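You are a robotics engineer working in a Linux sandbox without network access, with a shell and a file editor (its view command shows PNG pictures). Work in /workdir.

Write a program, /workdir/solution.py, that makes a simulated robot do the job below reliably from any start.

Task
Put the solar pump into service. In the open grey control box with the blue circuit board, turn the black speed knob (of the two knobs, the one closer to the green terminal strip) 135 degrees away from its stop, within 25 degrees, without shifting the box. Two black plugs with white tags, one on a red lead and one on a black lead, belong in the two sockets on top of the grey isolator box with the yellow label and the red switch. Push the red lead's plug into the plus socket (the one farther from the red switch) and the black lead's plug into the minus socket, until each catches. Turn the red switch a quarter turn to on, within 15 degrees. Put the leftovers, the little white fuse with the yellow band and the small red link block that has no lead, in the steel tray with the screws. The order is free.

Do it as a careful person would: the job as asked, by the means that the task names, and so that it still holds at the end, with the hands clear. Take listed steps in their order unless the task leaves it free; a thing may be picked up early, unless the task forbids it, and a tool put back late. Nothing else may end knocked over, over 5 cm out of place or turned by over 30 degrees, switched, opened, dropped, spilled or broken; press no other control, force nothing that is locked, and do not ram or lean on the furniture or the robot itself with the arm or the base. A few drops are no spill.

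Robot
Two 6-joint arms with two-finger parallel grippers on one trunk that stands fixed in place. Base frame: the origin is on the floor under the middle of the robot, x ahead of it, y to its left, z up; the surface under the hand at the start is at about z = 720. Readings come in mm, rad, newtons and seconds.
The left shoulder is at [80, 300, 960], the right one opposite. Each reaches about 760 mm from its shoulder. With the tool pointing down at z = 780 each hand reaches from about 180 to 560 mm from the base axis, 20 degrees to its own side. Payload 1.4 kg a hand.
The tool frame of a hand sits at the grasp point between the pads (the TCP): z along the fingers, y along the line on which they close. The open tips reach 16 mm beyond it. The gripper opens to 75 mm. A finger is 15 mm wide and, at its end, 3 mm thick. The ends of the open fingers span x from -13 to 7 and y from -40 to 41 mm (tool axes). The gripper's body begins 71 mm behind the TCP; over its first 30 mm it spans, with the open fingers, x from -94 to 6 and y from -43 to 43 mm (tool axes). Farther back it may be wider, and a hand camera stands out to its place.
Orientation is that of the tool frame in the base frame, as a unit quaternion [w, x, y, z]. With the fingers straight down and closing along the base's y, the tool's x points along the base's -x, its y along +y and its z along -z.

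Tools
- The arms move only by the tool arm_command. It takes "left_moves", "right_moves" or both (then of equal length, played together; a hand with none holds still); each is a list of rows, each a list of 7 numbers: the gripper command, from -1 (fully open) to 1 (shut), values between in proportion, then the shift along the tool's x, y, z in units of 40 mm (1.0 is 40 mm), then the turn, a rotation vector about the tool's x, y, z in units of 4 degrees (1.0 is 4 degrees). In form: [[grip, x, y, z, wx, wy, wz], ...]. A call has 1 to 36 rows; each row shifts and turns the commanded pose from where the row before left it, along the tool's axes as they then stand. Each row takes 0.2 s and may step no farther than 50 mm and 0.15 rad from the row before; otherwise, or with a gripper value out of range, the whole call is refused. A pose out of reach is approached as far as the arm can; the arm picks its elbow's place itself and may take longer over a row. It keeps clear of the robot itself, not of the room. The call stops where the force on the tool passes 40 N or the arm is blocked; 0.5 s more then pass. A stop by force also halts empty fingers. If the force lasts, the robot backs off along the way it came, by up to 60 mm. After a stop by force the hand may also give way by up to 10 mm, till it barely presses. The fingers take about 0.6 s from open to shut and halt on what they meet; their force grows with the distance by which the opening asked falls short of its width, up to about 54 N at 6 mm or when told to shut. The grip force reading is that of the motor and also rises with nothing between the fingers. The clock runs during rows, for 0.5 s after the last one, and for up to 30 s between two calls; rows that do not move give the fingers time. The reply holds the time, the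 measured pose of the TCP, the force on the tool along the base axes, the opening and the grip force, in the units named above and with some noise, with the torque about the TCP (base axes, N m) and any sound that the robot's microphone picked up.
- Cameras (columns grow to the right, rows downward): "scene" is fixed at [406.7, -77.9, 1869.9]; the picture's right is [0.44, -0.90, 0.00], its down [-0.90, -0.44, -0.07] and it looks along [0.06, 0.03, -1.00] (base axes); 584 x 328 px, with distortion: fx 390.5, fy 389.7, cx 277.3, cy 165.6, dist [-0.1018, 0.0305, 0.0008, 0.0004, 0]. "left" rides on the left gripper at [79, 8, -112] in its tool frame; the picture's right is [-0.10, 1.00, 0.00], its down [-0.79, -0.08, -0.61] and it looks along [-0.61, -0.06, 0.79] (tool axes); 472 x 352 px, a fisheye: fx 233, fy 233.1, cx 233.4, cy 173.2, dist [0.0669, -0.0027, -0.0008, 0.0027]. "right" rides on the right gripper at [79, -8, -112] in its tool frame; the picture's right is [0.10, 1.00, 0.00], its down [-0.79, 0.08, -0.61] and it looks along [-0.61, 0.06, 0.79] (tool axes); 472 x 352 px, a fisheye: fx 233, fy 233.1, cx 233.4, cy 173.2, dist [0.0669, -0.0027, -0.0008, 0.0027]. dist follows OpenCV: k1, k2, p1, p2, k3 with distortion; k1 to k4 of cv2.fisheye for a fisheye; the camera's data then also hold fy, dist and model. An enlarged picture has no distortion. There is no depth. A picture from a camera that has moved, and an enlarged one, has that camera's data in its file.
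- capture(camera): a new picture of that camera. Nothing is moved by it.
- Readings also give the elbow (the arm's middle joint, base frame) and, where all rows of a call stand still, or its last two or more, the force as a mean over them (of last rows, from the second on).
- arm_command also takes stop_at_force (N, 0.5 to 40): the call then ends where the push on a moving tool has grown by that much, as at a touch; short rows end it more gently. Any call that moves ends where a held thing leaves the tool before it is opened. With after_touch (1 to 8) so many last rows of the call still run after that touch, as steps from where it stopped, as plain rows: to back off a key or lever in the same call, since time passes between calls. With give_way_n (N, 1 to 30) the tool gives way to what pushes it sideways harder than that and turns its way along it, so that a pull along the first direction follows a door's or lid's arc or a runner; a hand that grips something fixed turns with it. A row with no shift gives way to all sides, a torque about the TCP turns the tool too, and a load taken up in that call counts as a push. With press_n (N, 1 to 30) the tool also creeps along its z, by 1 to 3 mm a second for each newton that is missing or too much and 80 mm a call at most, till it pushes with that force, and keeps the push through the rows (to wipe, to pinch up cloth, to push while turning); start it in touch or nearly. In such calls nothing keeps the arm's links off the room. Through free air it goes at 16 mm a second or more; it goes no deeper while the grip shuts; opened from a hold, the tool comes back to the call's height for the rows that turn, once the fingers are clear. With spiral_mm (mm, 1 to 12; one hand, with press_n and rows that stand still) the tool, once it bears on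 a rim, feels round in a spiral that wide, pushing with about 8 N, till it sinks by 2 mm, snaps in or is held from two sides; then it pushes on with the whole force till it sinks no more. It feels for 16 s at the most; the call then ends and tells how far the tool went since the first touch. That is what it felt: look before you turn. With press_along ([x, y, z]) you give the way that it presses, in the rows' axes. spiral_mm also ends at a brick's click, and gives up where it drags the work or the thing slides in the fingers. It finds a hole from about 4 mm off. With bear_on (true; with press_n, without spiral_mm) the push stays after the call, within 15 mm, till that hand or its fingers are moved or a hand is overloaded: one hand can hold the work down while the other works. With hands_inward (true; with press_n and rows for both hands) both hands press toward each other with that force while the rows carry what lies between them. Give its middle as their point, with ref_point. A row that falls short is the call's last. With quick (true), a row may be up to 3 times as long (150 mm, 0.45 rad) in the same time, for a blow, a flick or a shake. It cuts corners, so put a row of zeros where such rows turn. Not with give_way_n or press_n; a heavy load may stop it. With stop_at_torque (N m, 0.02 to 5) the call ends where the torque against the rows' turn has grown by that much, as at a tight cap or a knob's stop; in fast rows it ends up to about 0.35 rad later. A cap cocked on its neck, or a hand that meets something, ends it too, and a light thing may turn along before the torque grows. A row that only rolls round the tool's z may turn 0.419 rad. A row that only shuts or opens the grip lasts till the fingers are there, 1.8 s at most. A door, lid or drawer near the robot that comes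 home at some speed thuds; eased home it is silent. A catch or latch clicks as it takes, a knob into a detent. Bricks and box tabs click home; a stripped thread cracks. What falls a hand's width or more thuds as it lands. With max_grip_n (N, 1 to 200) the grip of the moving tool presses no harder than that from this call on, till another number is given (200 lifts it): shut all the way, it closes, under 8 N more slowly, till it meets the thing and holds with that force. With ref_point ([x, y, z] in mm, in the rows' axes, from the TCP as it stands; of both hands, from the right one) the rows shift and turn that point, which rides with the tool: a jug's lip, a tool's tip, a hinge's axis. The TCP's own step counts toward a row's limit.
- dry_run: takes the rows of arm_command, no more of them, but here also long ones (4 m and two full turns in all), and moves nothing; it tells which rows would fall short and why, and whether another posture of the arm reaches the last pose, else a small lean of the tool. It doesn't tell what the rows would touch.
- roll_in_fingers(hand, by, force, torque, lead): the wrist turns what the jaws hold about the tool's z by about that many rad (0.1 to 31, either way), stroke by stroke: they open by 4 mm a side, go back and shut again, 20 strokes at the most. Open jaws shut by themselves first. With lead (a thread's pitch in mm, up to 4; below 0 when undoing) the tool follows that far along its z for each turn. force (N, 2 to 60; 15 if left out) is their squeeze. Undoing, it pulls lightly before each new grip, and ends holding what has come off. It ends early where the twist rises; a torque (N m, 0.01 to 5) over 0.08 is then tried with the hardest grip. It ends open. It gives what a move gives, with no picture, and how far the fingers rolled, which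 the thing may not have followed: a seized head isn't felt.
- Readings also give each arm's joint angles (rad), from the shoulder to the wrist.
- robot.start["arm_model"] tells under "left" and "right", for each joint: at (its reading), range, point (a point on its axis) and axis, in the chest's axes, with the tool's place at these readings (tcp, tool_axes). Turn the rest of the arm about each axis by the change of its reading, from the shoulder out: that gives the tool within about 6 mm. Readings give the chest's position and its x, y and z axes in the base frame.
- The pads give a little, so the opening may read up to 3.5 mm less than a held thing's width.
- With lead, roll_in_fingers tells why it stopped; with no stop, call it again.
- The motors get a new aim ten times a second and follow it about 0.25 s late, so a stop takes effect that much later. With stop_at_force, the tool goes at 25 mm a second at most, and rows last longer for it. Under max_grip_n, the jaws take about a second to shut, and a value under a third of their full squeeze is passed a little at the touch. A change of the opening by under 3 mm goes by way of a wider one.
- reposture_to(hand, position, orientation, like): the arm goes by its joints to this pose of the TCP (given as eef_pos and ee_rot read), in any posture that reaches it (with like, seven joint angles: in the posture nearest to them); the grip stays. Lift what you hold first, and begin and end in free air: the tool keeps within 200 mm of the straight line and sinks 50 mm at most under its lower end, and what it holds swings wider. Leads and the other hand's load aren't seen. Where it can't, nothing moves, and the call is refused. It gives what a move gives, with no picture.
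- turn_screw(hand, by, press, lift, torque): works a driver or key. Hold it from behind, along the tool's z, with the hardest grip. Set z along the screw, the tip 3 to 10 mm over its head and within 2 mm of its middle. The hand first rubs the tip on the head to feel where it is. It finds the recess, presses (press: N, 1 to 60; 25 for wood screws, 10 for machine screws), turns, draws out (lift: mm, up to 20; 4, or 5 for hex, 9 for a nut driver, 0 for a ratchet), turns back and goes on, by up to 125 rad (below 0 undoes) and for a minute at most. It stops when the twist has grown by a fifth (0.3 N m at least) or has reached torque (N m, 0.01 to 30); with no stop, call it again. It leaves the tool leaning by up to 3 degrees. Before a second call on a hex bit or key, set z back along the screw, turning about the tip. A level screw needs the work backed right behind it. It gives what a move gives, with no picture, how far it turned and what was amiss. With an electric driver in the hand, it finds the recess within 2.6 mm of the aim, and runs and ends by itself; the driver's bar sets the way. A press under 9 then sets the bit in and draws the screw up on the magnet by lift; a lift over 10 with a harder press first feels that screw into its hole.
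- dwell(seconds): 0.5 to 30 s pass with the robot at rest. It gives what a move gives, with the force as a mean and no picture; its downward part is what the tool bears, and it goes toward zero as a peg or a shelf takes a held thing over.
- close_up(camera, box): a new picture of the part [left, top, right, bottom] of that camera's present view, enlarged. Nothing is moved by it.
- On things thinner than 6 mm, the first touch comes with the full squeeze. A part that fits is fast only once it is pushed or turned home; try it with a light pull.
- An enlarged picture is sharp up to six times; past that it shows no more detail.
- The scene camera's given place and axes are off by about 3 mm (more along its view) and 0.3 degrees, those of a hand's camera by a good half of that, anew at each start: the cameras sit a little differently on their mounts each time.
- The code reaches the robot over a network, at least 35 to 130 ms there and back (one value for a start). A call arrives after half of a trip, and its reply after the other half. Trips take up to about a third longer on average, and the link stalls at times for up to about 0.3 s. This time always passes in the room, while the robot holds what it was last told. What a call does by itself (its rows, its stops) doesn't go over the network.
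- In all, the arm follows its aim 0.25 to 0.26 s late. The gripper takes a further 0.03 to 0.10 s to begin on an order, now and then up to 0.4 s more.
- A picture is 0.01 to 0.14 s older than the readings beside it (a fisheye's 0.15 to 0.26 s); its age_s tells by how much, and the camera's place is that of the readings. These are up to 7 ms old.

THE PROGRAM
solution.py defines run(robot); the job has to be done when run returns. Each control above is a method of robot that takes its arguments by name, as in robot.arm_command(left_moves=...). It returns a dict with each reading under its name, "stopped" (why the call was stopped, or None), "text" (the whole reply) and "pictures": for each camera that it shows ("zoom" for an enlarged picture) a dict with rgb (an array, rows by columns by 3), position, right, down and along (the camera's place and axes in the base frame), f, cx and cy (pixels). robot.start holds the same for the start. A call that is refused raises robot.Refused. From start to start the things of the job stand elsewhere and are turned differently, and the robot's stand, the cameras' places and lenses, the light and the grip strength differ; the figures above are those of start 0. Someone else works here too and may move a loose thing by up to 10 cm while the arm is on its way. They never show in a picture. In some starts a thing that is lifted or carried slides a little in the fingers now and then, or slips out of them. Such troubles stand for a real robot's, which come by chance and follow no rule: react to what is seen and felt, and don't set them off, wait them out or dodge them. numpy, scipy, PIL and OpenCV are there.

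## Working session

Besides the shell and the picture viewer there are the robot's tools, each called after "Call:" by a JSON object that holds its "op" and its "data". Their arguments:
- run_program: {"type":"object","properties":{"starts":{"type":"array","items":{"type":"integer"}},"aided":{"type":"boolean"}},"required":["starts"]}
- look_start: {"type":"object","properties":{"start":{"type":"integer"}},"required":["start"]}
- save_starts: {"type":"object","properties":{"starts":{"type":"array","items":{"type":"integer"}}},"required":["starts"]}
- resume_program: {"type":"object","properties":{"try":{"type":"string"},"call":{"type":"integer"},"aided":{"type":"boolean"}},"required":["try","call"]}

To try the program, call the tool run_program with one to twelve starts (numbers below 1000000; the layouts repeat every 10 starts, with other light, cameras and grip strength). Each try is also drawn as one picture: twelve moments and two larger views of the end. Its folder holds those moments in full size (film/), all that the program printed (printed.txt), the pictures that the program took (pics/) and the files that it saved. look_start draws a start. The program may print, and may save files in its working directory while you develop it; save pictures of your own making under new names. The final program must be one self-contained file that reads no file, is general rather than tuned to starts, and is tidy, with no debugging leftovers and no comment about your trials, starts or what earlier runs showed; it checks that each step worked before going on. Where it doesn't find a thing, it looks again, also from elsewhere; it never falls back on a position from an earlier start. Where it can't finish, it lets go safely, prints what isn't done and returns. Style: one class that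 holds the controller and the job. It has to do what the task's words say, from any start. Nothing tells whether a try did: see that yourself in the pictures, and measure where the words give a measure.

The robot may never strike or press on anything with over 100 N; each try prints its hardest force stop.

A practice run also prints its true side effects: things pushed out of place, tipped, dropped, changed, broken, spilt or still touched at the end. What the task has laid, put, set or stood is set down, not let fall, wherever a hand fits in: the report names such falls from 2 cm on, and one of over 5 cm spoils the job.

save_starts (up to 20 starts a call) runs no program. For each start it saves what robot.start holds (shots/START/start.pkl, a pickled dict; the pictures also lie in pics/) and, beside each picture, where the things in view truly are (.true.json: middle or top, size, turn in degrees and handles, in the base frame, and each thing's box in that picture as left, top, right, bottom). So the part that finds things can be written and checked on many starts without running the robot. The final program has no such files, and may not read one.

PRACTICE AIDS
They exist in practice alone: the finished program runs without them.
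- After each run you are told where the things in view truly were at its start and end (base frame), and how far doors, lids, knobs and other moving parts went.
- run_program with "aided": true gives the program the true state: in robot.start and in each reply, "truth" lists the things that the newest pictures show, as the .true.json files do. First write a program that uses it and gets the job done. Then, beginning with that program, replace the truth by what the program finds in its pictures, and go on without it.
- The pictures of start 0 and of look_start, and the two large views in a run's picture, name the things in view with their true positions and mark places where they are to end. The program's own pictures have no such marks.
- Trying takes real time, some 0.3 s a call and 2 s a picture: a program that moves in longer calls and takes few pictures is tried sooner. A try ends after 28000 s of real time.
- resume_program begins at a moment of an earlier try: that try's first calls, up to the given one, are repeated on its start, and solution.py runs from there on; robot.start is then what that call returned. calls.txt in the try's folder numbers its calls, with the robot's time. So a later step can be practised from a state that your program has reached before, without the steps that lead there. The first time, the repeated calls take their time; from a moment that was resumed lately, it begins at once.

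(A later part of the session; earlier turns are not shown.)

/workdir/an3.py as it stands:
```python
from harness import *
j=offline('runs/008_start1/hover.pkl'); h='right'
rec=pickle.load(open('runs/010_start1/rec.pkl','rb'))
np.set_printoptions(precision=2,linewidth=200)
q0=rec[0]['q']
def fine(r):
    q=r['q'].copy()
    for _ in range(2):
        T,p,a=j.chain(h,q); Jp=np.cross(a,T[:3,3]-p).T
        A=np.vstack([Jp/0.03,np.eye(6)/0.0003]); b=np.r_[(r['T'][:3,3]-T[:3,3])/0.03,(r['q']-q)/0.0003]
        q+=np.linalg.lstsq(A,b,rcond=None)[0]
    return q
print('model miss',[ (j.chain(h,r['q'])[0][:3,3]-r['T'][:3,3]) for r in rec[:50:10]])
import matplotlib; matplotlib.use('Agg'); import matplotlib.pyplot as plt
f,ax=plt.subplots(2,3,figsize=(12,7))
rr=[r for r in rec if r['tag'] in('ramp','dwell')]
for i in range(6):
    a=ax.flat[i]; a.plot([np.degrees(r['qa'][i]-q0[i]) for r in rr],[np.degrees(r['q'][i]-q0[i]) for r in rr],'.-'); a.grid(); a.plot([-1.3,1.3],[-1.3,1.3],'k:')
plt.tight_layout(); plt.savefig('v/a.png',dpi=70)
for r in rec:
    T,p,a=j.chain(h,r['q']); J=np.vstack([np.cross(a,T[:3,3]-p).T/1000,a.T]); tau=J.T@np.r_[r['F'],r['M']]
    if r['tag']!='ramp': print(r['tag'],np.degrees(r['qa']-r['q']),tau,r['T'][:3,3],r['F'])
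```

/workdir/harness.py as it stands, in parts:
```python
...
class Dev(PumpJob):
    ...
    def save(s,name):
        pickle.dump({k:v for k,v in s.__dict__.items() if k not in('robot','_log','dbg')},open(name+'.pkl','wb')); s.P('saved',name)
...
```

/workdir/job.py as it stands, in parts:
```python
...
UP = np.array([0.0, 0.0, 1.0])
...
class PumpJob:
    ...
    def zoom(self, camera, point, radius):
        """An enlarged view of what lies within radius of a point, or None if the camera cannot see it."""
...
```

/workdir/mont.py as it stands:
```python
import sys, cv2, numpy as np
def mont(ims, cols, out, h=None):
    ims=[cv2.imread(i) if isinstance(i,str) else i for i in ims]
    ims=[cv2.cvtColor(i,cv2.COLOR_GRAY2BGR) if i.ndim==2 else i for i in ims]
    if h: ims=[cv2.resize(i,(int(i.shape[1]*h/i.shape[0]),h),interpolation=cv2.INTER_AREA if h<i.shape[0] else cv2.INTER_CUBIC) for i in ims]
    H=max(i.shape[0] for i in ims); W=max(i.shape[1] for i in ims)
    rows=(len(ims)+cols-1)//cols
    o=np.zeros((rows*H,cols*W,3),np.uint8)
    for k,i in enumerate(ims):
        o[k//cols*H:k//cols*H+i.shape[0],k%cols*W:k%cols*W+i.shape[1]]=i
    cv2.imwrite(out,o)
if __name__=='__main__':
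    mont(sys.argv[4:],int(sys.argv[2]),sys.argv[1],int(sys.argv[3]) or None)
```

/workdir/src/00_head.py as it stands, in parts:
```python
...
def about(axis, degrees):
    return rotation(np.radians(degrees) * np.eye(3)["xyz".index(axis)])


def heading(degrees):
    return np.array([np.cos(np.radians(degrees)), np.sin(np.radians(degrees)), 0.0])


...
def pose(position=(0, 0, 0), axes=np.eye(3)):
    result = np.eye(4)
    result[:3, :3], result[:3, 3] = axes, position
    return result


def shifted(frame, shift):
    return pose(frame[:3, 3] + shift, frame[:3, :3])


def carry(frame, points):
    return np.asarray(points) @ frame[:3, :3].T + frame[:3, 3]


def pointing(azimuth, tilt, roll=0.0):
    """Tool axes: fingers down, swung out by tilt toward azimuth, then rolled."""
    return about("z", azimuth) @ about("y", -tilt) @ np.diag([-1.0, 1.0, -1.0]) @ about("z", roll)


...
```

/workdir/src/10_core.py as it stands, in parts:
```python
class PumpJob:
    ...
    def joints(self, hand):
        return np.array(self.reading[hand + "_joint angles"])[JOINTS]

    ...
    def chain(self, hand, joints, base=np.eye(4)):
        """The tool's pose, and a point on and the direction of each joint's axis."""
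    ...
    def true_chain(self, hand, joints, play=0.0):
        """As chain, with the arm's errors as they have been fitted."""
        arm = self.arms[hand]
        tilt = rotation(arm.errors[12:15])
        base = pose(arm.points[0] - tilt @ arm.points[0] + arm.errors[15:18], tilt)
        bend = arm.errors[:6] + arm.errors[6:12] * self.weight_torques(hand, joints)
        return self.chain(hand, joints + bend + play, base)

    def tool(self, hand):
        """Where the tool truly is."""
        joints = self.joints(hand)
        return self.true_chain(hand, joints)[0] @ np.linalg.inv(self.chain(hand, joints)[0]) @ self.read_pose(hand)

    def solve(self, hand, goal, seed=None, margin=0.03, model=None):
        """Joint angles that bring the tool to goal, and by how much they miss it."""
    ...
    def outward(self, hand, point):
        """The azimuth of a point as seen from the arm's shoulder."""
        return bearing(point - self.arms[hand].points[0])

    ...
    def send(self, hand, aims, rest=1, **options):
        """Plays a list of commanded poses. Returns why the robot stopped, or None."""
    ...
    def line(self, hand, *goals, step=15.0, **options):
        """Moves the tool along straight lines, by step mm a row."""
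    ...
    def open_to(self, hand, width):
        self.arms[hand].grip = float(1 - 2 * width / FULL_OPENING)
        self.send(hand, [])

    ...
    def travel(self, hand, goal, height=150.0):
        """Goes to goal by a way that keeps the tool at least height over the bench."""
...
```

View /workdir/v/a.png

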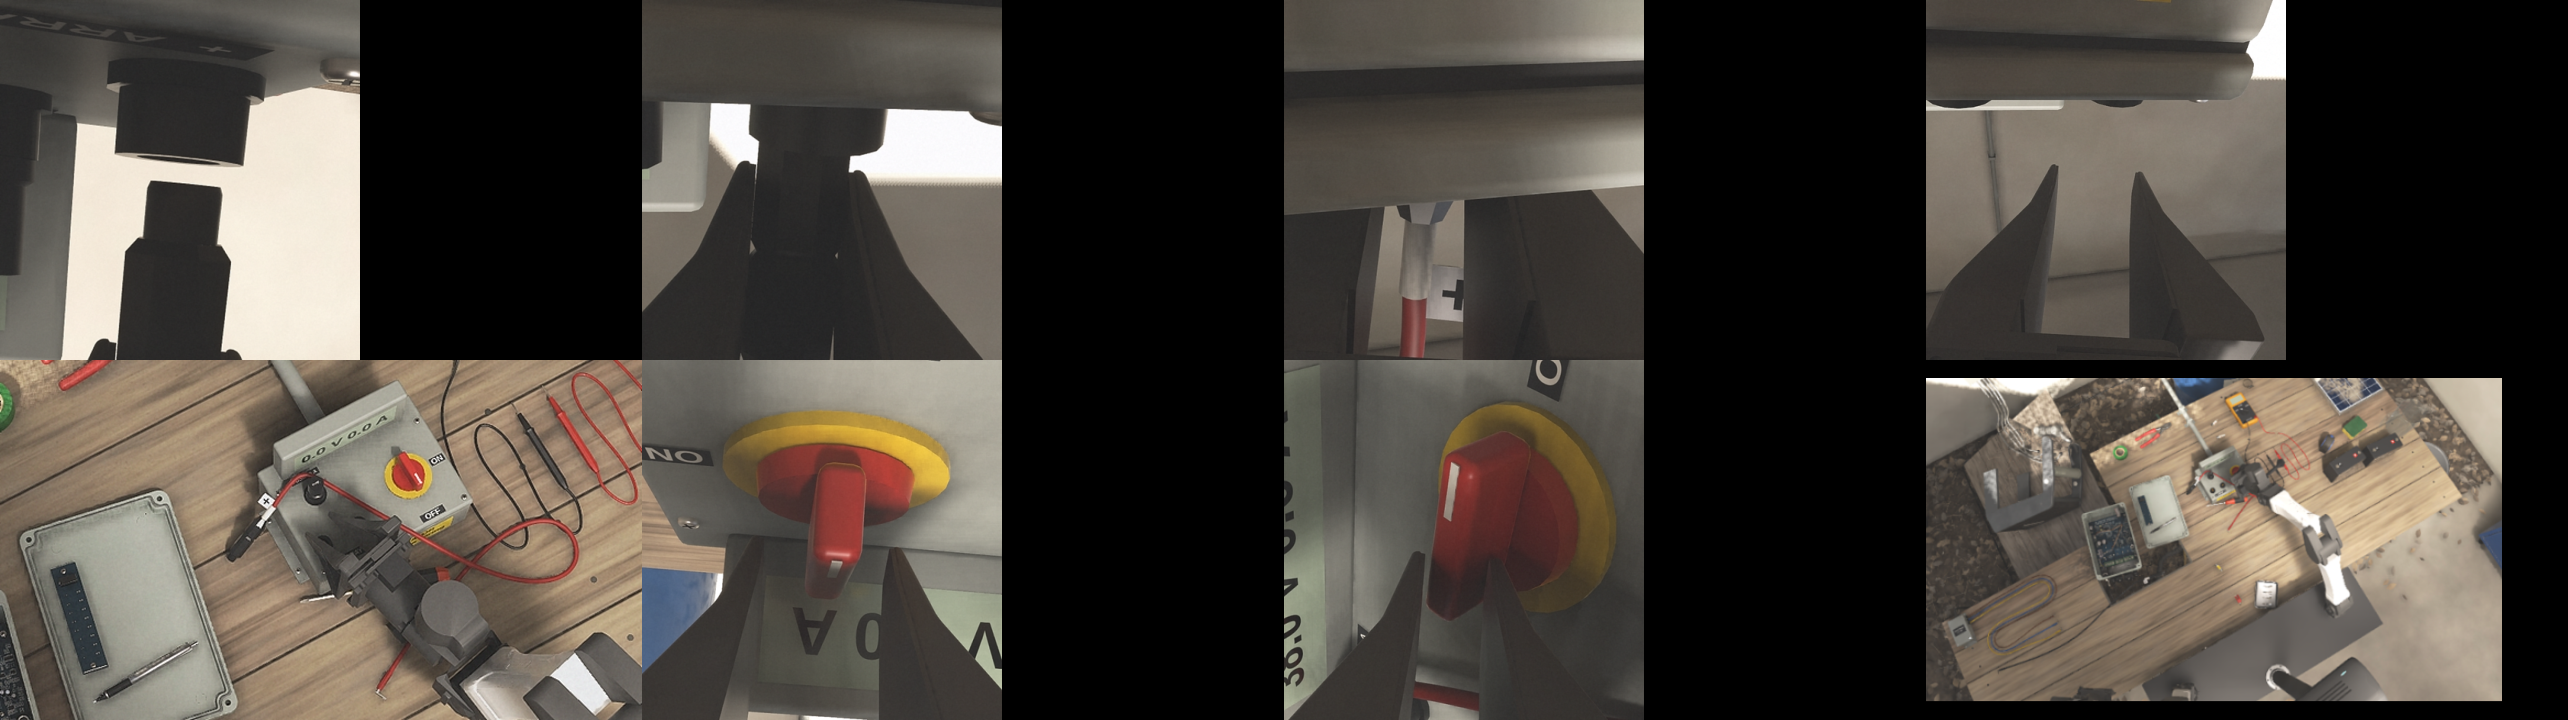

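```bash
cd /workdir && python3 - <<'EOF'
import re
s=open('an3.py').read()
a=s.index('import matplotlib'); b=s.index('for r in rec:\n    T')
s=s[:a]+'''rr=[r for r in rec if r['tag'] in('ramp','dwell')]
im=np.full((600,900,3),255,np.uint8)
for i in range(6):
    o=np.array([150+300*(i%3),150+300*(i//3)])
    cv2.line(im,tuple(o+[-140,140]),tuple(o+[140,-140]),(180,180,180)); cv2.line(im,tuple(o+[-140,0]),tuple(o+[140,0]),(200,200,200)); cv2.line(im,tuple(o+[0,140]),tuple(o+[0,-140]),(200,200,200))
    P=np.array([[np.degrees(r['qa'][i]-q0[i]),-np.degrees(fine(r)[i]-q0[i])] for r in rr])*100+o
    cv2.polylines(im,[P.astype(np.int32)],False,(255,0,0))
    for p in P: cv2.circle(im,tuple(p.astype(int)),2,(0,0,255),-1)
cv2.imwrite('v/a.png',im)
'''+s[b:]
open('an3.py','w').write(s)
EOF
python3 an3.py
```

```text
model miss [array([-0.04,  0.14,  0.39]), array([-0.02, -0.14, -0.23]), array([-0.17,  0.52,  0.11]), array([ 0.01, -0.13, -0.49]), array([ 0.49, -0.73,  0.36])]
up [ 0.13 -1.05  0.06 -0.05  0.18  0.24] [-0.31  1.1  -0.37 -0.26  0.04 -0.06] [ 667.6 -156.3  871.6] [5.2, 0.6, -2.7]
dwell [ 0.17  0.57 -0.86 -0.46  0.4   0.4 ] [-0.26 -0.26  0.59  0.36  0.06 -0.04] [ 662.7 -151.8  865.3] [-3.3, -1.3, 1.1]
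dwell [ 0.17  0.57 -0.8  -0.46  0.4   0.4 ] [-0.13  0.09  0.79  0.42  0.01 -0.05] [ 662.8 -151.5  865.2] [-3.2, -1.1, 0.4]
dwell [ 0.17  0.57 -0.8  -0.46  0.4   0.4 ] [ 0.11 -0.57  0.15  0.12 -0.05 -0.03] [ 662.8 -151.4  865.1] [-2.4, -0.5, 1.4]
deg [-0.12 -0.41 -0.42 -0.79  0.02 -0.19] [ 0.23  0.66  0.36  0.19 -0.05  0.01] [ 665.5 -154.9  868.4] [0.4, 0.5, -1.1]
deg [-0.14 -0.16 -0.37 -0.34  0.02  0.  ] [ 0.11  0.25  0.15  0.08 -0.04  0.02] [ 663.4 -156.2  863.3] [0.1, 0.2, -0.4]
deg [ 0.06 -0.49 -0.39 -0.55  0.18  0.03] [ 0.07  0.64  0.34  0.17 -0.05  0.03] [ 663.5 -154.6  865.6] [0.5, 0.2, -1.1]
deg [ 0.01 -0.29 -0.55 -0.47  0.14 -0.17] [ 0.02  0.34  0.35  0.2  -0.02  0.01] [ 666.5 -158.4  868.1] [-0.5, -0.1, -0.4]
deg [-0.02 -0.21 -0.69 -0.42  0.03 -0.05] [-0.13  0.53  0.1   0.07  0.03  0.  ] [ 660.2 -157.1  860.3] [1.3, 0.1, -1.0]
deg [-0.08 -0.32 -0.46 -0.68  0.02 -0.04] [-0.03  0.51  0.12  0.09 -0.02  0.02] [ 664.3 -155.   866.1] [1.2, 0.2, -0.9]
deg [-0.01 -0.09 -0.34 -0.51  0.06 -0.03] [ 0.64 -0.02  0.28  0.17 -0.2   0.01] [ 662.7 -157.   861.5] [-1.5, 0.6, 0.3]
deg [-0.04 -0.47 -0.49 -0.49 -0.05 -0.07] [ 0.29  0.56  0.37  0.19 -0.07  0.03] [ 662.9 -155.1  863.6] [0.0, 0.5, -0.9]
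deg [-0.05 -0.25 -0.46 -0.5   0.07 -0.07] [ 0.05  0.74  0.7   0.34 -0.02  0.03] [ 663.7 -161.5  861. ] [-0.9, -0.1, -1.1]
deg [-0.02 -0.51 -0.61 -0.16 -0.04 -0.07] [ 0.51  0.58 -0.17 -0.08 -0.17  0.07] [ 663.9 -158.3  864.2] [2.5, 1.4, -1.3]
pre [-0.22  0.82 -0.64 -1.11  0.39 -0.02] [ 0.28 -0.33  0.95  0.46 -0.13  0.02] [ 690.6 -178.7  812. ] [-5.7, -0.7, 2.0]
press [-0.13  0.69  0.26 -1.25  0.37 -0.03] [ 0.12 -0.67 -0.49 -0.21 -0.03  0.04] [ 691.9 -178.6  814. ] [0.4, 0.3, 1.1]
press [-0.15  0.69  0.34 -1.28  0.35 -0.04] [-0.38 -1.05 -0.79 -0.33  0.12 -0.03] [ 690.1 -179.   812. ] [0.9, -0.4, 1.7]
press [-0.28  0.7   0.24 -0.21  0.22 -0.16] [ 0.02 -1.23 -0.75 -0.32 -0.02 -0.01] [ 689.1 -179.3  811.7] [0.0, 0.0, 2.2]
press [-0.3   0.73  0.28  0.41  0.2  -0.17] [ 0.32 -1.27 -0.9  -0.4  -0.1   0.05] [ 688.5 -179.1  811.5] [0.5, 0.6, 2.1]
press [-0.21  0.88  0.2   1.14  0.18 -0.18] [ 0.15 -1.03 -1.14 -0.48 -0.03 -0.  ] [ 687.6 -179.6  811.1] [2.5, 0.7, 1.2]
press [-0.23  0.93  0.33  1.48  0.16 -0.19] [ 0.15 -1.64 -1.3  -0.58 -0.03 -0.02] [ 687.  -179.9  810.9] [1.4, 0.5, 2.5]
press [ 0.28  1.12 -0.27  1.81  0.35  0.09] [ 0.04 -1.36 -0.84 -0.43 -0.03 -0.02] [ 686.4 -175.9  810.9] [-0.1, 0.0, 2.3]
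press [-0.8   0.67  0.39  2.06  0.31 -0.63] [ 1.   -1.23 -1.39 -0.58 -0.23  0.13] [ 686.5 -182.7  810.9] [2.9, 2.2, 1.4]
press [-0.06  0.93 -0.19  2.34  0.85 -0.24] [-0.06 -1.15 -0.72 -0.37 -0.06  0.01] [ 686.  -179.9  810.8] [0.0, -0.2, 1.9]
press [-0.28  1.12  0.07  1.19 -0.46  0.31] [-0.1  -1.2  -0.99 -0.43  0.06 -0.08] [ 686.3 -181.8  811. ] [1.3, 0.1, 1.8]
press [-0.11  0.81 -0.2   2.85  1.05 -0.53] [ 0.24 -0.53  0.05 -0.09 -0.13  0.09] [ 686.7 -178.7  810.9] [-2.2, -0.1, 1.2]
press [-0.34  0.48  0.    3.24 -0.32  0.35] [ 0.29 -0.15  0.08 -0.05 -0.04  0.  ] [ 689.1 -180.7  811.1] [-1.2, 0.3, 0.3]
press [-0.12  1.14  0.51  0.4   0.28 -0.28] [ 0.2  -1.15 -0.74 -0.34 -0.05  0.07] [ 686.2 -181.   810.5] [0.2, 0.4, 2.0]
press [-0.19  0.5  -0.15  3.27 -0.14 -0.48] [ 0.42 -0.68 -0.23 -0.23 -0.09  0.04] [ 687.9 -181.2  810.7] [-1.4, 0.5, 1.2]
press [-0.03  0.51  0.27  2.88  0.99  0.05] [ 0.45 -0.86 -0.96 -0.44 -0.15  0.01] [ 688.2 -179.8  810.8] [1.9, 1.0, 0.9]
```

View /workdir/v/a.png

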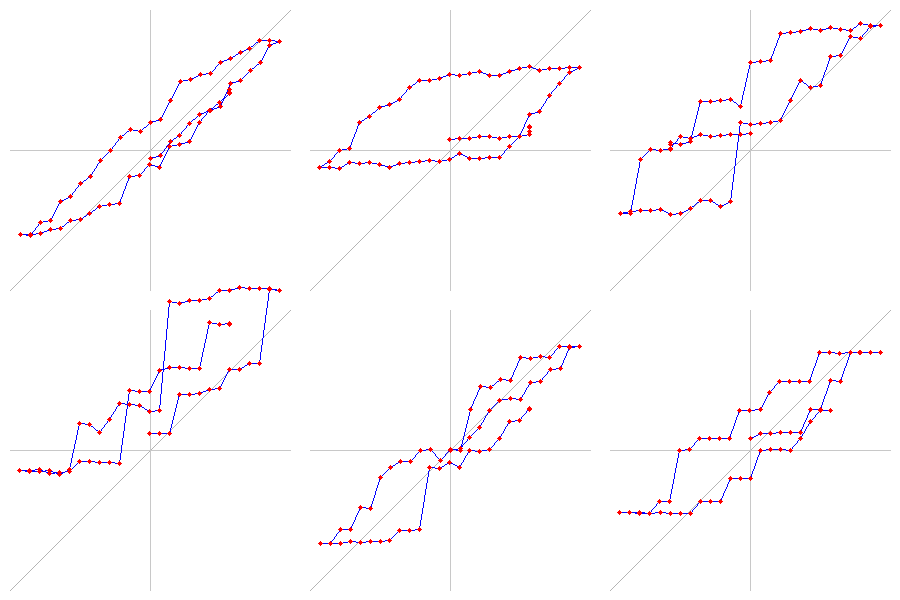

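```bash
cd /workdir && cat > solution.py <<'EOF'
import sys; sys.path.insert(0,'/workdir')
from harness import *
def run(robot):
    j=Dev(robot,'/workdir/runs/008_start1/hover.pkl'); h='right'; arm=j.arms[h]
    np.set_printoptions(precision=2)
    band=np.radians([0.2, 0.62, 0.45, 0.45, 0.3, 0.28])
    T0=j.tool(h); G=shifted(T0,[-10,0,30])
    j.line(h,G)
    tq=j.solve(h,G,j.joints(h))[0]
    dq=j.solve(h,shifted(G,[0,0,-10]),tq)[0]-tq; j.P('rates',np.degrees(dq), np.degrees(j.solve(h,shifted(G,[10,2,0]),tq)[0]-tq))
    side=np.array([1,1,1,1,1,1.])
    for wind,rows in ((0.8,1),(0.8,3),(1.5,2),(1.5,5)):
        lead=side*band; j.P('wind',wind,'rows',rows)
        for k in range(7):
            a=tq-side*(np.radians(wind)*np.array([.7,.7,1,1.5,1,1])+band); b=tq+lead
            j.send(h,[j.chain(h,a)[0]]*2+[j.chain(h,a+(b-a)*(i+1)/rows)[0] for i in range(rows)],rest=1)
            q=j.joints(h); T=j.tool(h)
            need=j.solve(h,G@np.linalg.inv(T)@j.true_chain(h,q)[0],q)[0]-q
            j.P('  need',np.degrees(need),T[:3,3]-G[:3,3])
            if k<3: lead=lead+need*(1 if k==0 else .6)
    # wrist lead while pressing on the lid
    j.line(h,shifted(T0,[12,-23,20])); j.line(h,shifted(T0,[12,-23,-20]),step=4)
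    q0=j.joints(h); K=np.array([80,80,80,10,10,10.])
    th=68; tl=np.array([-1,0,10.])+32*np.array([np.sin(np.radians(th)),0,np.cos(np.radians(th))])
    T,p,ax=j.true_chain(h,q0); tip=carry(T,tl); tau=np.cross(ax,tip-p)@[0,0,-1e-3]
    for F in (1,2,4,6,8,10,13,16,20,24,28,20,10,4,0):
        s=j.send(h,[j.chain(h,q0+tau*F/K)[0]],rest=2)
        j.P(F,np.degrees(j.joints(h)-q0),carry(j.tool(h),tl)-tip,j.reading[h+'_force'],j.reading[h+'_wrist_torque'])
        if s: break
    j.line(h,shifted(T0,[12,-23,20]))
EOF
```

```text
(no output)
```

Call:
{"op": "resume_program", "data": {"try": "runs/008_start1", "call": 237, "aided": true}}

```text
start 1: the program ran to its end; ended at 352 s after 37 calls; force stops 0; side effects: plug plus is still touched; picture: runs/011_start1/film.png
truly, at the start (base frame, mm): plus array plug middle [469.0, -21.0, 729.0], turned 0.0 degrees; array isolator box middle [730.0, -230.0, 780.0], turned -90.0 degrees; minus array plug middle [501.0, 220.0, 729.0], turned 171.0 degrees; isolator switch middle [715.0, -278.0, 794.0], turned to 0.0 degrees (shut 0.0, open 90.0); yellow-banded suspect fuse middle [410.0, -25.0, 725.0], turned -167.0 degrees; screw tray middle [222.0, -135.0, 728.0], turned -124.0 degrees; tank sensor link middle [264.0, -30.0, 727.0], turned -90.0 degrees; knurled cover screw middle [229.0, -144.0, 728.0], turned -76.0 degrees; knurled cover screw middle [210.0, -131.0, 728.0], turned -76.0 degrees; knurled cover screw middle [248.0, -157.0, 728.0], turned -76.0 degrees; knurled cover screw middle [190.0, -118.0, 728.0], turned -76.0 degrees; black array lead middle [467.0, 582.0, 723.0]; battery gland nut middle [559.0, 366.0, 767.0], turned to 0.0 degrees (shut 0.0, open 180.0); solar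 gland nut middle [552.0, 342.0, 767.0], turned to 0.0 degrees (shut 0.0, open 180.0); pump gland nut middle [542.0, 308.0, 767.0], turned to 0.0 degrees (shut 0.0, open 180.0); sensor gland nut middle [539.0, 276.0, 767.0], turned to 0.0 degrees (shut 0.0, open 180.0)
truly, at the end (base frame, mm): speed knob middle [642.0, 239.0, 773.0], turned to 109.9 degrees (shut 0.0, open 270.0); plus array plug middle [692.0, -171.0, 854.0], turned 108.0 degrees; array isolator box middle [730.0, -230.0, 780.0], turned -90.0 degrees; minus array plug middle [501.0, 220.0, 729.0], turned 171.0 degrees; isolator switch middle [715.0, -278.0, 794.0], turned to 0.9 degrees (shut 0.0, open 90.0); screw tray middle [222.0, -135.0, 728.0], turned -124.0 degrees; tank sensor link middle [264.0, -30.0, 727.0], turned -90.0 degrees; fuse carrier middle [748.0, -175.0, 799.0], turned -90.0 degrees; red array lead middle [638.0, -287.0, 781.0]; terminal screwdriver middle [596.0, -187.0, 732.0], turned 4.0 degrees; P+ fork lug middle [525.0, -148.0, 723.0], turned -158.0 degrees; black test lead middle [705.0, -398.0, 727.0]; ballpoint pen middle [671.0, 88.0, 733.0], turned -88.0 degrees; control box cover middle [734.0, 78.0, 731.0], turned -101.0 degrees; black test probe middle [692.0, -450.0, 726.0], turned -86.0 degrees; red test probe middle [692.0, -492.0, 726.0], turned -90.0 degrees
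truly, parts that move: isolator switch turns from 0 (shut) to 90 (open) degrees: 0 at the start, 0 to 0.9 on the way, 0.9 at the end; battery gland nut turns from 0 (shut) to 180 (open) degrees: 0 at the start, 0 to 0 on the way, 0 at the end; solar gland nut turns from 0 (shut) to 180 (open) degrees: 0 at the start, 0 to 0 on the way, 0 at the end; pump gland nut turns from 0 (shut) to 180 (open) degrees: 0 at the start, 0 to 0 on the way, 0 at the end; sensor gland nut turns from 0 (shut) to 180 (open) degrees: 0 at the start, 0 to 0 on the way, 0 at the end; speed knob turns from 0 (shut) to 270 (open) degrees: 109.9 at the start, 109.9 to 109.9 on the way, 109.9 at the end
```

```bash
cd /workdir && cut -c1-200 $(ls -d runs/* | tail -1)/log.txt
```

```text
238 rates [ 0.    1.24  0.34 -1.58  0.    0.  ] [-0.05  1.93 -3.74  1.79 -0.04 -0.02]
238 wind 0.8 rows 1
239   need [ 0.1  -0.2  -0.16 -0.68  0.05 -0.16] [-2.4  -1.38 -5.71]
240   need [ 0.03 -0.17 -0.24 -0.09 -0.21 -0.01] [-1.32 -1.24 -3.78]
241   need [ 0.01 -0.16 -0.16  0.23  0.08  0.09] [-0.45 -0.08 -1.98]
242   need [-0.11 -0.16  0.14 -0.22 -0.18 -0.01] [-0.27  0.62 -1.49]
243   need [ 0.07 -0.13 -0.    0.14 -0.2   0.06] [ 0.42 -1.29 -0.91]
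244   need [-0.03 -0.19  0.37 -0.14 -0.06 -0.27] [0.98 0.64 0.17]
245   need [-0.02 -0.17  0.35  0.02 -0.14 -0.18] [1.38 0.26 0.77]
245 wind 0.8 rows 3
246   need [ 0.08 -0.19  0.03 -0.88  0.19 -0.14] [-2.1  -0.69 -4.9 ]
247   need [ 0.07 -0.16 -0.09  0.12 -0.06 -0.18] [-0.18 -0.84 -1.92]
248   need [-0.05 -0.16 -0.45  0.53 -0.29  0.  ] [-1.05 -0.58 -3.08]
249   need [-0.04 -0.15  0.06 -0.13 -0.03 -0.04] [-0.37  0.31 -1.7 ]
250   need [ 0.09 -0.17 -0.   -0.34  0.29  0.27] [-0.95 -0.59 -3.01]
251   need [ 0.02 -0.13  0.06 -0.14  0.06  0.25] [-0.18 -0.26 -1.42]
252   need [-0.08 -0.16 -0.07 -0.13 -0.29  0.22] [-0.84 -0.29 -2.69]
252 wind 1.5 rows 2
253   need [ 0.24  0.2  -0.09 -0.51  0.07  0.02] [-0.66 -2.65 -0.31]
254   need [-0.09  0.08 -0.22  0.17 -0.15 -0.13] [-0.7   0.56 -0.21]
255   need [ 0.    0.02 -0.06 -0.29  0.25  0.1 ] [-1.05  0.34 -1.27]
256   need [-0.07 -0.12 -0.03  0.08 -0.12 -0.13] [-0.27  0.51 -1.19]
257   need [-0.1   0.06  0.18 -0.25 -0.13  0.12] [0.2  0.72 1.09]
258   need [-0.04 -0.06 -0.17  0.02 -0.15 -0.23] [-0.87 -0.04 -1.8 ]
259   need [-0.12 -0.01 -0.16  0.19 -0.26 -0.08] [-0.48  0.5  -0.58]
259 wind 1.5 rows 5
260   need [-0.02 -0.05 -0.16 -0.43 -0.06 -0.17] [-1.82 -0.24 -3.18]
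261   need [ 0.09  0.04 -0.01 -0.19  0.26  0.05] [-0.39 -0.35 -0.42]
262   need [-0.07 -0.1   0.07 -0.23 -0.18  0.17] [-0.37  0.03 -1.39]
263   need [-0.03  0.11 -0.19 -0.05 -0.09 -0.13] [-0.86 -0.01 -0.37]
264   need [ 0.08  0.05 -0.07 -0.17  0.31  0.15] [-0.59 -0.24 -0.53]
265   need [ 0.06  0.02  0.03 -0.25  0.11  0.26] [-0.27 -0.64 -0.5 ]
266   need [ 0.08  0.18 -0.13 -0.23  0.37  0.24] [-0.89 -0.15  0.09]
269 1 [ 0.11  0.    0.06  0.    0.   -0.06] [-0.53  1.08  0.02] [1.2, -0.2, 0.5] [0.01, 0.05, -0.02]
270 2 [ 0.    0.    0.06  0.   -0.11 -0.06] [-0.7   0.92 -0.15] [2.4, 1.2, 1.9] [-0.01, 0.02, 0.0]
271 4 [ 0.    0.    0.06  0.23 -0.11 -0.06] [-0.94  0.59 -1.19] [0.0, 0.7, 4.5] [-0.01, -0.09, -0.05]
272 6 [ 0.    0.    0.    0.4  -0.11 -0.06] [-1.43  0.39 -2.03] [-0.1, 0.9, 6.4] [0.01, -0.13, -0.04]
273   >> arm_command stops so far: 1 | stopped in row 3 (right hand): the arm was blocked; the commanded pose is now the measured one
273 8 [ 0.11  0.   -0.23 -0.4  -0.11 -0.06] [2.1  1.93 3.31] [0.5, 1.0, 0.1] [0.03, -0.16, -0.01]
```

```bash
cd /workdir && cat > solution.py <<'EOF'
import sys; sys.path.insert(0,'/workdir')
from harness import *
def run(robot):
    j=Dev(robot,'/workdir/runs/008_start1/hover.pkl'); h='right'; arm=j.arms[h]
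    np.set_printoptions(precision=1)
    band=np.radians([0.2, 0.62, 0.45, 0.45, 0.3, 0.28]); K=np.array([80,80,80,10,10,10.])
    th=68; tl=np.array([-1,0,10.])+32*np.array([np.sin(np.radians(th)),0,np.cos(np.radians(th))])
    sock=np.array([682.9,-150.9,793]); az=j.outward(h,sock); R=pointing(az,th); Rz=about('z',az)
    I=lambda d: pose(sock+Rz@d-R@tl,R)
    tip=lambda: Rz.T@(carry(j.tool(h),tl)-sock)
    side=np.array([1,1,1,1,1,1.]); lead=np.radians([.25,.7,.25,-.1,.3,.25])
    def arrive(G,n):
        nonlocal lead
        tq=j.solve(h,G,j.joints(h))[0]
        for k in range(n):
            a=tq-side*(np.radians(1.3)*np.array([.6,.8,.8,1.2,1,1])+band); b=tq+lead
            j.send(h,[j.chain(h,a)[0]]*2+[j.chain(h,a+(b-a)*(i+1)/4)[0] for i in range(4)],rest=1)
            q=j.joints(h); T=j.tool(h)
            need=j.solve(h,G@np.linalg.inv(T)@j.true_chain(h,q)[0],q)[0]-q
            lead=lead+.5*need
            e=carry(T,tl)-carry(G,tl)
            if np.linalg.norm(e[:2])<.7 and abs(e[2])<1.5: break
        return b
    arrive(I([0,0,12]),4)
    for d in ([0,0],[1.5,0],[-1.5,0],[0,1.5],[0,-1.5],[3,0],[-3,0],[0,3],[0,-3],[1.5,1.5],[1.5,-1.5]):
        b=arrive(I([d[0]+1,d[1],3.5]),4); t0=tip()
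        j.zoom(h,sock+2*UP,20)
        out=[]
        for s in (0.4,0.8,1.2,1.6):
            c=b.copy(); c[1]+=np.radians(s); c[3]+=np.radians(s*1.2)*(s>.5); c[2]-=np.radians(s*.4)*(s>.5)
            j.send(h,[j.chain(h,c)[0]]); out.append(tip())
        j.zoom(h,sock+2*UP,20)
        j.P(d,t0,*out,j.reading[h+'_force'])
        j.line(h,I([*tip()[:2],16]),step=8)
    j.save('grid')
EOF
```

```text
(no output)
```

Call:
{"op": "resume_program", "data": {"try": "runs/008_start1", "call": 237, "aided": true}}

```text
start 1: the program ran to its end; ended at 411 s after 108 calls; force stops 0; side effects: plug plus is still touched; picture: runs/012_start1/film.png
truly, at the start (base frame, mm): plus array plug middle [469.0, -21.0, 729.0], turned 0.0 degrees; array isolator box middle [730.0, -230.0, 780.0], turned -90.0 degrees; minus array plug middle [501.0, 220.0, 729.0], turned 171.0 degrees; isolator switch middle [715.0, -278.0, 794.0], turned to 0.0 degrees (shut 0.0, open 90.0); yellow-banded suspect fuse middle [410.0, -25.0, 725.0], turned -167.0 degrees; screw tray middle [222.0, -135.0, 728.0], turned -124.0 degrees; tank sensor link middle [264.0, -30.0, 727.0], turned -90.0 degrees; knurled cover screw middle [229.0, -144.0, 728.0], turned -76.0 degrees; knurled cover screw middle [210.0, -131.0, 728.0], turned -76.0 degrees; knurled cover screw middle [248.0, -157.0, 728.0], turned -76.0 degrees; knurled cover screw middle [190.0, -118.0, 728.0], turned -76.0 degrees; black array lead middle [467.0, 582.0, 723.0]; battery gland nut middle [559.0, 366.0, 767.0], turned to 0.0 degrees (shut 0.0, open 180.0); solar gland nut middle [552.0, 342.0, 767.0], turned to 0.0 degrees (shut 0.0, open 180.0); pump gland nut middle [542.0, 308.0, 767.0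], turned to 0.0 degrees (shut 0.0, open 180.0); sensor gland nut middle [539.0, 276.0, 767.0], turned to 0.0 degrees (shut 0.0, open 180.0)
truly, at the end (base frame, mm): speed knob middle [642.0, 239.0, 773.0], turned to 109.9 degrees (shut 0.0, open 270.0); plus array plug middle [686.0, -151.0, 845.0], turned 107.0 degrees; array isolator box middle [730.0, -230.0, 780.0], turned -90.0 degrees; minus array plug middle [501.0, 220.0, 729.0], turned 171.0 degrees; isolator switch middle [715.0, -278.0, 794.0], turned to 0.9 degrees (shut 0.0, open 90.0); screw tray middle [222.0, -135.0, 728.0], turned -124.0 degrees; tank sensor link middle [264.0, -30.0, 727.0], turned -90.0 degrees; fuse carrier middle [748.0, -175.0, 799.0], turned -90.0 degrees; red array lead middle [634.0, -278.0, 778.0]; terminal screwdriver middle [596.0, -187.0, 732.0], turned 3.0 degrees; ballpoint pen middle [671.0, 88.0, 733.0], turned -88.0 degrees; black test lead middle [705.0, -397.0, 727.0]; control box cover middle [734.0, 78.0, 731.0], turned -101.0 degrees; black test probe middle [692.0, -449.0, 726.0], turned -89.0 degrees; red test probe middle [692.0, -492.0, 726.0], turned -90.0 degrees; timer knob middle [674.0, 233.0, 773.0], turned to 0.0 degrees (shut 0.0, open 270.0)
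truly, parts that move: isolator switch turns from 0 (shut) to 90 (open) degrees: 0 at the start, 0 to 0.9 on the way, 0.9 at the end; battery gland nut turns from 0 (shut) to 180 (open) degrees: 0 at the start, 0 to 0 on the way, 0 at the end; solar gland nut turns from 0 (shut) to 180 (open) degrees: 0 at the start, 0 to 0 on the way, 0 at the end; pump gland nut turns from 0 (shut) to 180 (open) degrees: 0 at the start, 0 to 0 on the way, 0 at the end; sensor gland nut turns from 0 (shut) to 180 (open) degrees: 0 at the start, 0 to 0 on the way, 0 at the end; speed knob turns from 0 (shut) to 270 (open) degrees: 109.9 at the start, 109.9 to 109.9 on the way, 109.9 at the end; timer knob turns from 0 (shut) to 270 (open) degrees: 0 at the start, 0 to 0 on the way, 0 at the end
```

```bash
cd /workdir && R=$(ls -d runs/* | tail -1); cut -c1-200 $R/log.txt; python3 mont.py v/a.png 8 180 $R/pics/*_zoom.png
```

```text
247 [0, 0] [0.7 0.1 3.5] [-1.9  0.3 -2.3] [-2.   0.6 -2.6] [-1.1  0.5 -2.8] [ 0.3  0.5 -3.5] [-4.0, -1.9, 5.0]
257 [1.5, 0] [ 2.3 -0.5  3.6] [-0.1 -0.2 -2. ] [ 0.1 -0.2 -2.6] [ 0.9 -0.  -2.9] [ 1.6  0.  -3.1] [-6.4, -2.3, 3.1]
265 [-1.5, 0] [-0.6 -0.4  4.2] [-3.  -0.  -2.1] [-3.1  0.  -2.4] [-3.1  0.1 -2.6] [-2.3  0.2 -3.2] [-7.6, -1.9, 3.8]
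276 [0, 1.5] [2.1 0.7 5.4] [-0.3  1.3 -2.1] [-0.3  1.3 -2.4] [-0.2  1.4 -2.6] [-0.2  1.5 -3. ] [-4.5, -2.6, 3.7]
285 [0, -1.5] [ 1.5 -1.4  4.4] [-1.4 -1.1 -2.3] [-1.3 -1.1 -2.6] [-0.6 -1.2 -3. ] [ 1.  -0.7 -2.7] [0.6, -0.7, 2.0]
296 [3, 0] [5.1 0.8 6.2] [ 1.6  0.7 -2.5] [ 1.5  0.7 -2.9] [ 2.9  0.6 -3.7] [ 2.8  0.7 -4.2] [-3.5, -1.4, 3.1]
307 [-3, 0] [-2.7 -0.3  2.4] [-3.9  0.  -2.2] [-3.7  0.1 -2.5] [-3.2  0.3 -2.6] [-2.5  0.3 -3. ] [-6.4, -2.2, 3.5]
315 [0, 3] [0.7 2.4 2.2] [-1.1  2.7 -2.3] [-1.   3.  -2.5] [-0.4  3.  -2.7] [ 0.3  3.1 -3.1] [-5.5, -2.6, 3.4]
323 [0, -3] [ 1.4 -2.6  4.1] [-0.9 -2.6 -1.3] [-1.2 -3.  -2.4] [-1.3 -2.7 -2.8] [-0.1 -2.4 -3.2] [-7.5, -2.8, 4.4]
334 [1.5, 1.5] [2.3 1.3 4. ] [-0.   1.6 -2.6] [-0.1  1.7 -2.9] [ 0.5  2.1 -2.9] [ 0.6  2.2 -3.2] [-4.8, -1.4, 4.1]
344 [1.5, -1.5] [ 3.  -1.6  3.2] [ 0.5 -1.6 -2.5] [ 0.4 -1.4 -2.7] [ 0.4 -1.2 -3. ] [ 1.4 -1.  -3.1] [-6.2, -1.3, 3.1]
345 saved grid
```

View /workdir/v/a.png

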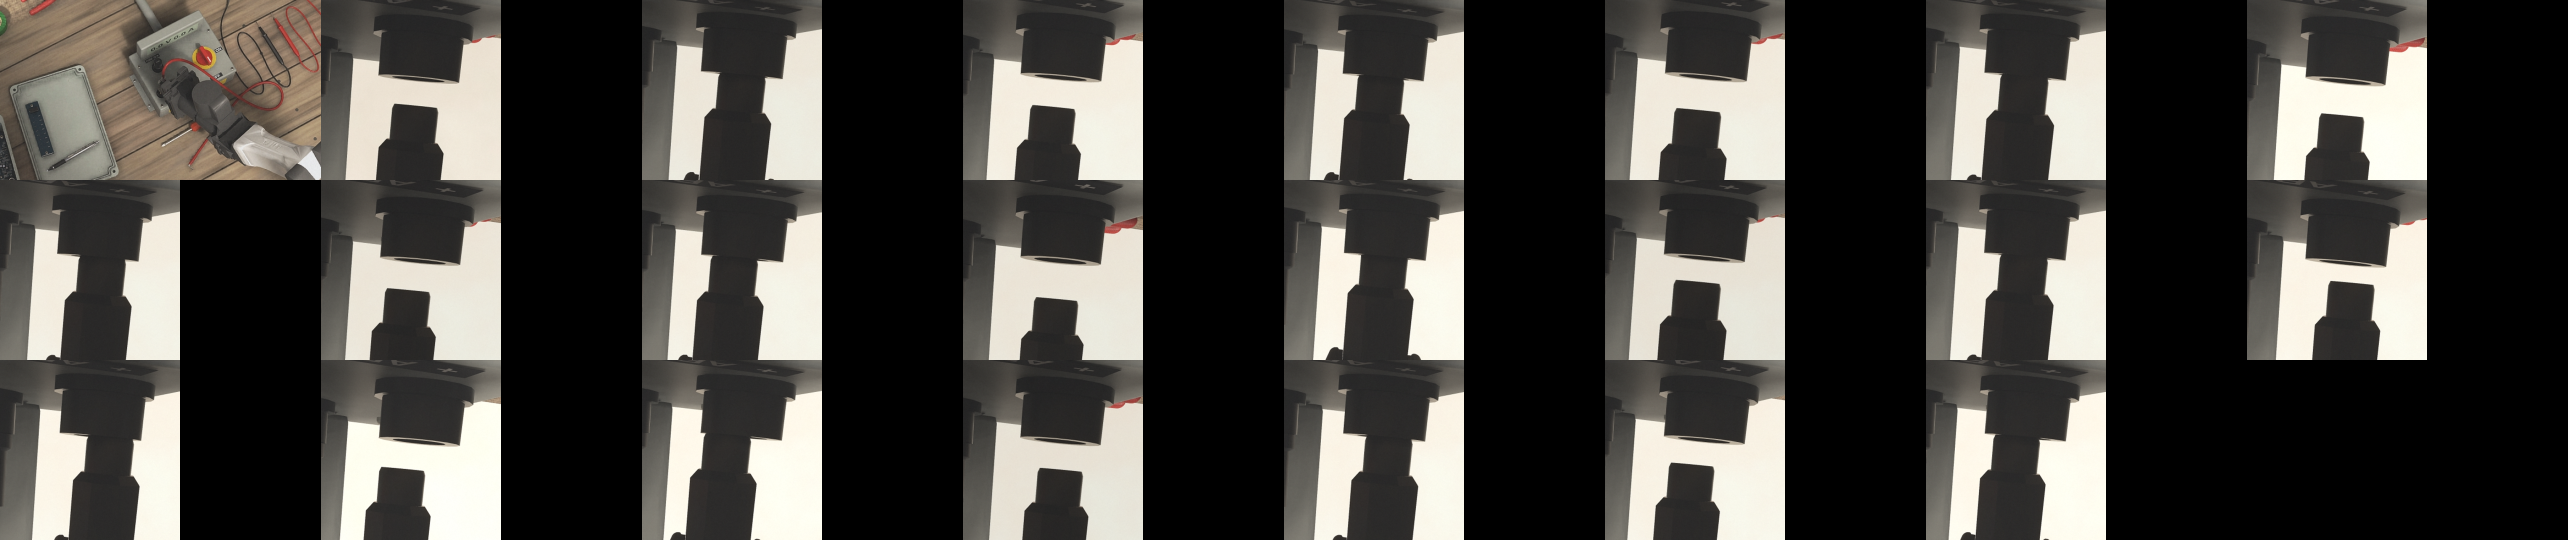

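```bash
cd /workdir && cat > solution.py <<'EOF'
import sys; sys.path.insert(0,'/workdir')
from harness import *
def run(robot):
    j=Dev(robot,'/workdir/runs/008_start1/hover.pkl'); h='right'; arm=j.arms[h]
    np.set_printoptions(precision=1)
    band=np.radians([0.2, 0.62, 0.45, 0.45, 0.3, 0.28]); K=np.array([80,80,80,10,10,10.])
    th=68; tl=np.array([-1,0,10.])+32*np.array([np.sin(np.radians(th)),0,np.cos(np.radians(th))])
    sock=np.array([682.9,-150.9,793]); az=j.outward(h,sock); R=pointing(az,th); Rz=about('z',az)
    I=lambda d: pose(sock+Rz@d-R@tl,R)
    tip=lambda: Rz.T@(carry(j.tool(h),tl)-sock)
    L=pose(sock-150*heading(-72)+75*UP,pointing(-72,62)); j.P(j.solve('left',L))
    j.open_to('left',75); j.travel('left',L,200)
    side=np.array([1,1,1,1,1,1.]); lead=np.radians([.25,.7,.25,-.1,.3,.25])
    def arrive(G,n):
        nonlocal lead
        tq=j.solve(h,G,j.joints(h))[0]
        for k in range(n):
            a=tq-side*(np.radians(1.3)*np.array([.6,.8,.8,1.2,1,1])+band); b=tq+lead
            j.send(h,[j.chain(h,a)[0]]*2+[j.chain(h,a+(b-a)*(i+1)/4)[0] for i in range(4)],rest=1)
            q=j.joints(h); T=j.tool(h)
            need=j.solve(h,G@np.linalg.inv(T)@j.true_chain(h,q)[0],q)[0]-q
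            lead=lead+.5*need
            e=carry(T,tl)-carry(G,tl)
            if np.linalg.norm(e[:2])<.7 and abs(e[2])<1.5: break
        return b
    arrive(I([0,0,12]),4)
    for d in ([1,0],[3,0],[4.5,0]):
        b=arrive(I([d[0]+1.5,d[1],2.5]),5); t0=tip()
        j.zoom('left',sock+2*UP,22); j.zoom(h,sock+2*UP,20)
        out=[]
        T,p,ax=j.true_chain(h,j.joints(h)); tau=np.cross(ax,carry(T,tl)-p)@[0,0,-1e-3]
        c=b.copy(); c[1]+=np.radians(.4)
        j.send(h,[j.chain(h,c)[0]]); out.append(tip())
        for F in (1,2,4,6):
            j.send(h,[j.chain(h,c+tau*F/K)[0]]); out.append(tip())
        j.P(d,t0,*out,j.reading[h+'_force'])
        j.zoom('left',sock+2*UP,22); j.zoom(h,sock+2*UP,20)
        j.line(h,I([*tip()[:2],16]),step=8)
    j.save('grid')
EOF
cat > mz.sh <<'EOF'
#!/bin/bash
# mz.sh cols height [skip]: montage of zooms of the last run (without the scene picture of a resume)
cd /workdir; R=$(ls -d runs/* | tail -1); cut -c1-220 $R/log.txt | tail -${4:-60}
python3 mont.py v/a.png $1 $2 $(ls $R/pics/*_zoom.png | sort -V | tail -n +$((${3:-1}+1)))
EOF
chmod +x mz.sh
```

```text
(no output)
```

Call:
{"op": "resume_program", "data": {"try": "runs/008_start1", "call": 237, "aided": true}}

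```text
start 1: the program ran to its end; ended at 325 s after 38 calls; force stops 0; side effects: plug plus is still touched; picture: runs/013_start1/film.png
truly, at the start (base frame, mm): plus array plug middle [469.0, -21.0, 729.0], turned 0.0 degrees; array isolator box middle [730.0, -230.0, 780.0], turned -90.0 degrees; minus array plug middle [501.0, 220.0, 729.0], turned 171.0 degrees; isolator switch middle [715.0, -278.0, 794.0], turned to 0.0 degrees (shut 0.0, open 90.0); yellow-banded suspect fuse middle [410.0, -25.0, 725.0], turned -167.0 degrees; screw tray middle [222.0, -135.0, 728.0], turned -124.0 degrees; tank sensor link middle [264.0, -30.0, 727.0], turned -90.0 degrees; knurled cover screw middle [229.0, -144.0, 728.0], turned -76.0 degrees; knurled cover screw middle [210.0, -131.0, 728.0], turned -76.0 degrees; knurled cover screw middle [248.0, -157.0, 728.0], turned -76.0 degrees; knurled cover screw middle [190.0, -118.0, 728.0], turned -76.0 degrees; black array lead middle [467.0, 582.0, 723.0]; battery gland nut middle [559.0, 366.0, 767.0], turned to 0.0 degrees (shut 0.0, open 180.0); solar gland nut middle [552.0, 342.0, 767.0], turned to 0.0 degrees (shut 0.0, open 180.0); pump gland nut middle [542.0, 308.0, 767.0], turned to 0.0 degrees (shut 0.0, open 180.0); sensor gland nut middle [539.0, 276.0, 767.0], turned to 0.0 degrees (shut 0.0, open 180.0)
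truly, at the end (base frame, mm): speed knob middle [642.0, 239.0, 773.0], turned to 109.9 degrees (shut 0.0, open 270.0); plus array plug middle [685.0, -148.0, 845.0], turned 108.0 degrees; array isolator box middle [730.0, -230.0, 780.0], turned -90.0 degrees; minus array plug middle [501.0, 220.0, 729.0], turned 171.0 degrees; isolator switch middle [715.0, -278.0, 794.0], turned to 0.9 degrees (shut 0.0, open 90.0); screw tray middle [222.0, -135.0, 728.0], turned -124.0 degrees; tank sensor link middle [264.0, -30.0, 727.0], turned -90.0 degrees; fuse carrier middle [748.0, -175.0, 799.0], turned -90.0 degrees; red array lead middle [633.0, -277.0, 779.0]; terminal screwdriver middle [597.0, -187.0, 732.0], turned 2.0 degrees; ballpoint pen middle [671.0, 88.0, 733.0], turned -88.0 degrees; control box cover middle [734.0, 78.0, 731.0], turned -101.0 degrees; timer knob middle [674.0, 233.0, 773.0], turned to 0.0 degrees (shut 0.0, open 270.0); black test lead middle [705.0, -396.0, 727.0]; black test probe middle [692.0, -449.0, 726.0], turned -89.0 degrees; sensor gland nut middle [539.0, 276.0, 767.0], turned to 0.0 degrees (shut 0.0, open 180.0)
truly, parts that move: isolator switch turns from 0 (shut) to 90 (open) degrees: 0 at the start, 0 to 0.9 on the way, 0.9 at the end; battery gland nut turns from 0 (shut) to 180 (open) degrees: 0 at the start, 0 to 0 on the way, 0 at the end; solar gland nut turns from 0 (shut) to 180 (open) degrees: 0 at the start, 0 to 0 on the way, 0 at the end; pump gland nut turns from 0 (shut) to 180 (open) degrees: 0 at the start, 0 to 0 on the way, 0 at the end; sensor gland nut turns from 0 (shut) to 180 (open) degrees: 0 at the start, 0 to 0 on the way, 0 at the end; speed knob turns from 0 (shut) to 270 (open) degrees: 109.9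 at the start, 109.9 to 109.9 on the way, 109.9 at the end; timer knob turns from 0 (shut) to 270 (open) degrees: 0 at the start, 0 to 0 on the way, 0 at the end
```

```bash
cd /workdir && ./mz.sh 4 300
```

```text
237 (array([ 0.3,  1.1,  0.8,  0.3,  0.8, -0.5]), np.float64(0.002811276682895833))
250 [1, 0] [2.4 0.1 1.8] [ 1.2  0.7 -2.7] [ 1.3  0.3 -3.1] [ 1.   0.6 -3.4] [ 0.4  0.8 -4.4] [-0.2  0.9 -5.1] [-1.5, -1.5, 6.9]
261 [3, 0] [ 4.9 -0.1  3.6] [ 2.6  0.7 -2.9] [ 2.2  0.7 -3.4] [ 2.2  0.6 -4.2] [ 1.7  0.6 -5.8] [ 1.   0.8 -7. ] [-0.3, 0.5, 6.5]
272 [4.5, 0] [5.9 0.3 2.5] [ 4.2  0.1 -2.4] [ 4.   0.1 -2.9] [ 3.8  0.5 -3.3] [ 3.2  0.4 -4.2] [ 2.6  0.5 -5.1] [-4.4, -1.5, 7.8]
275 saved grid
```

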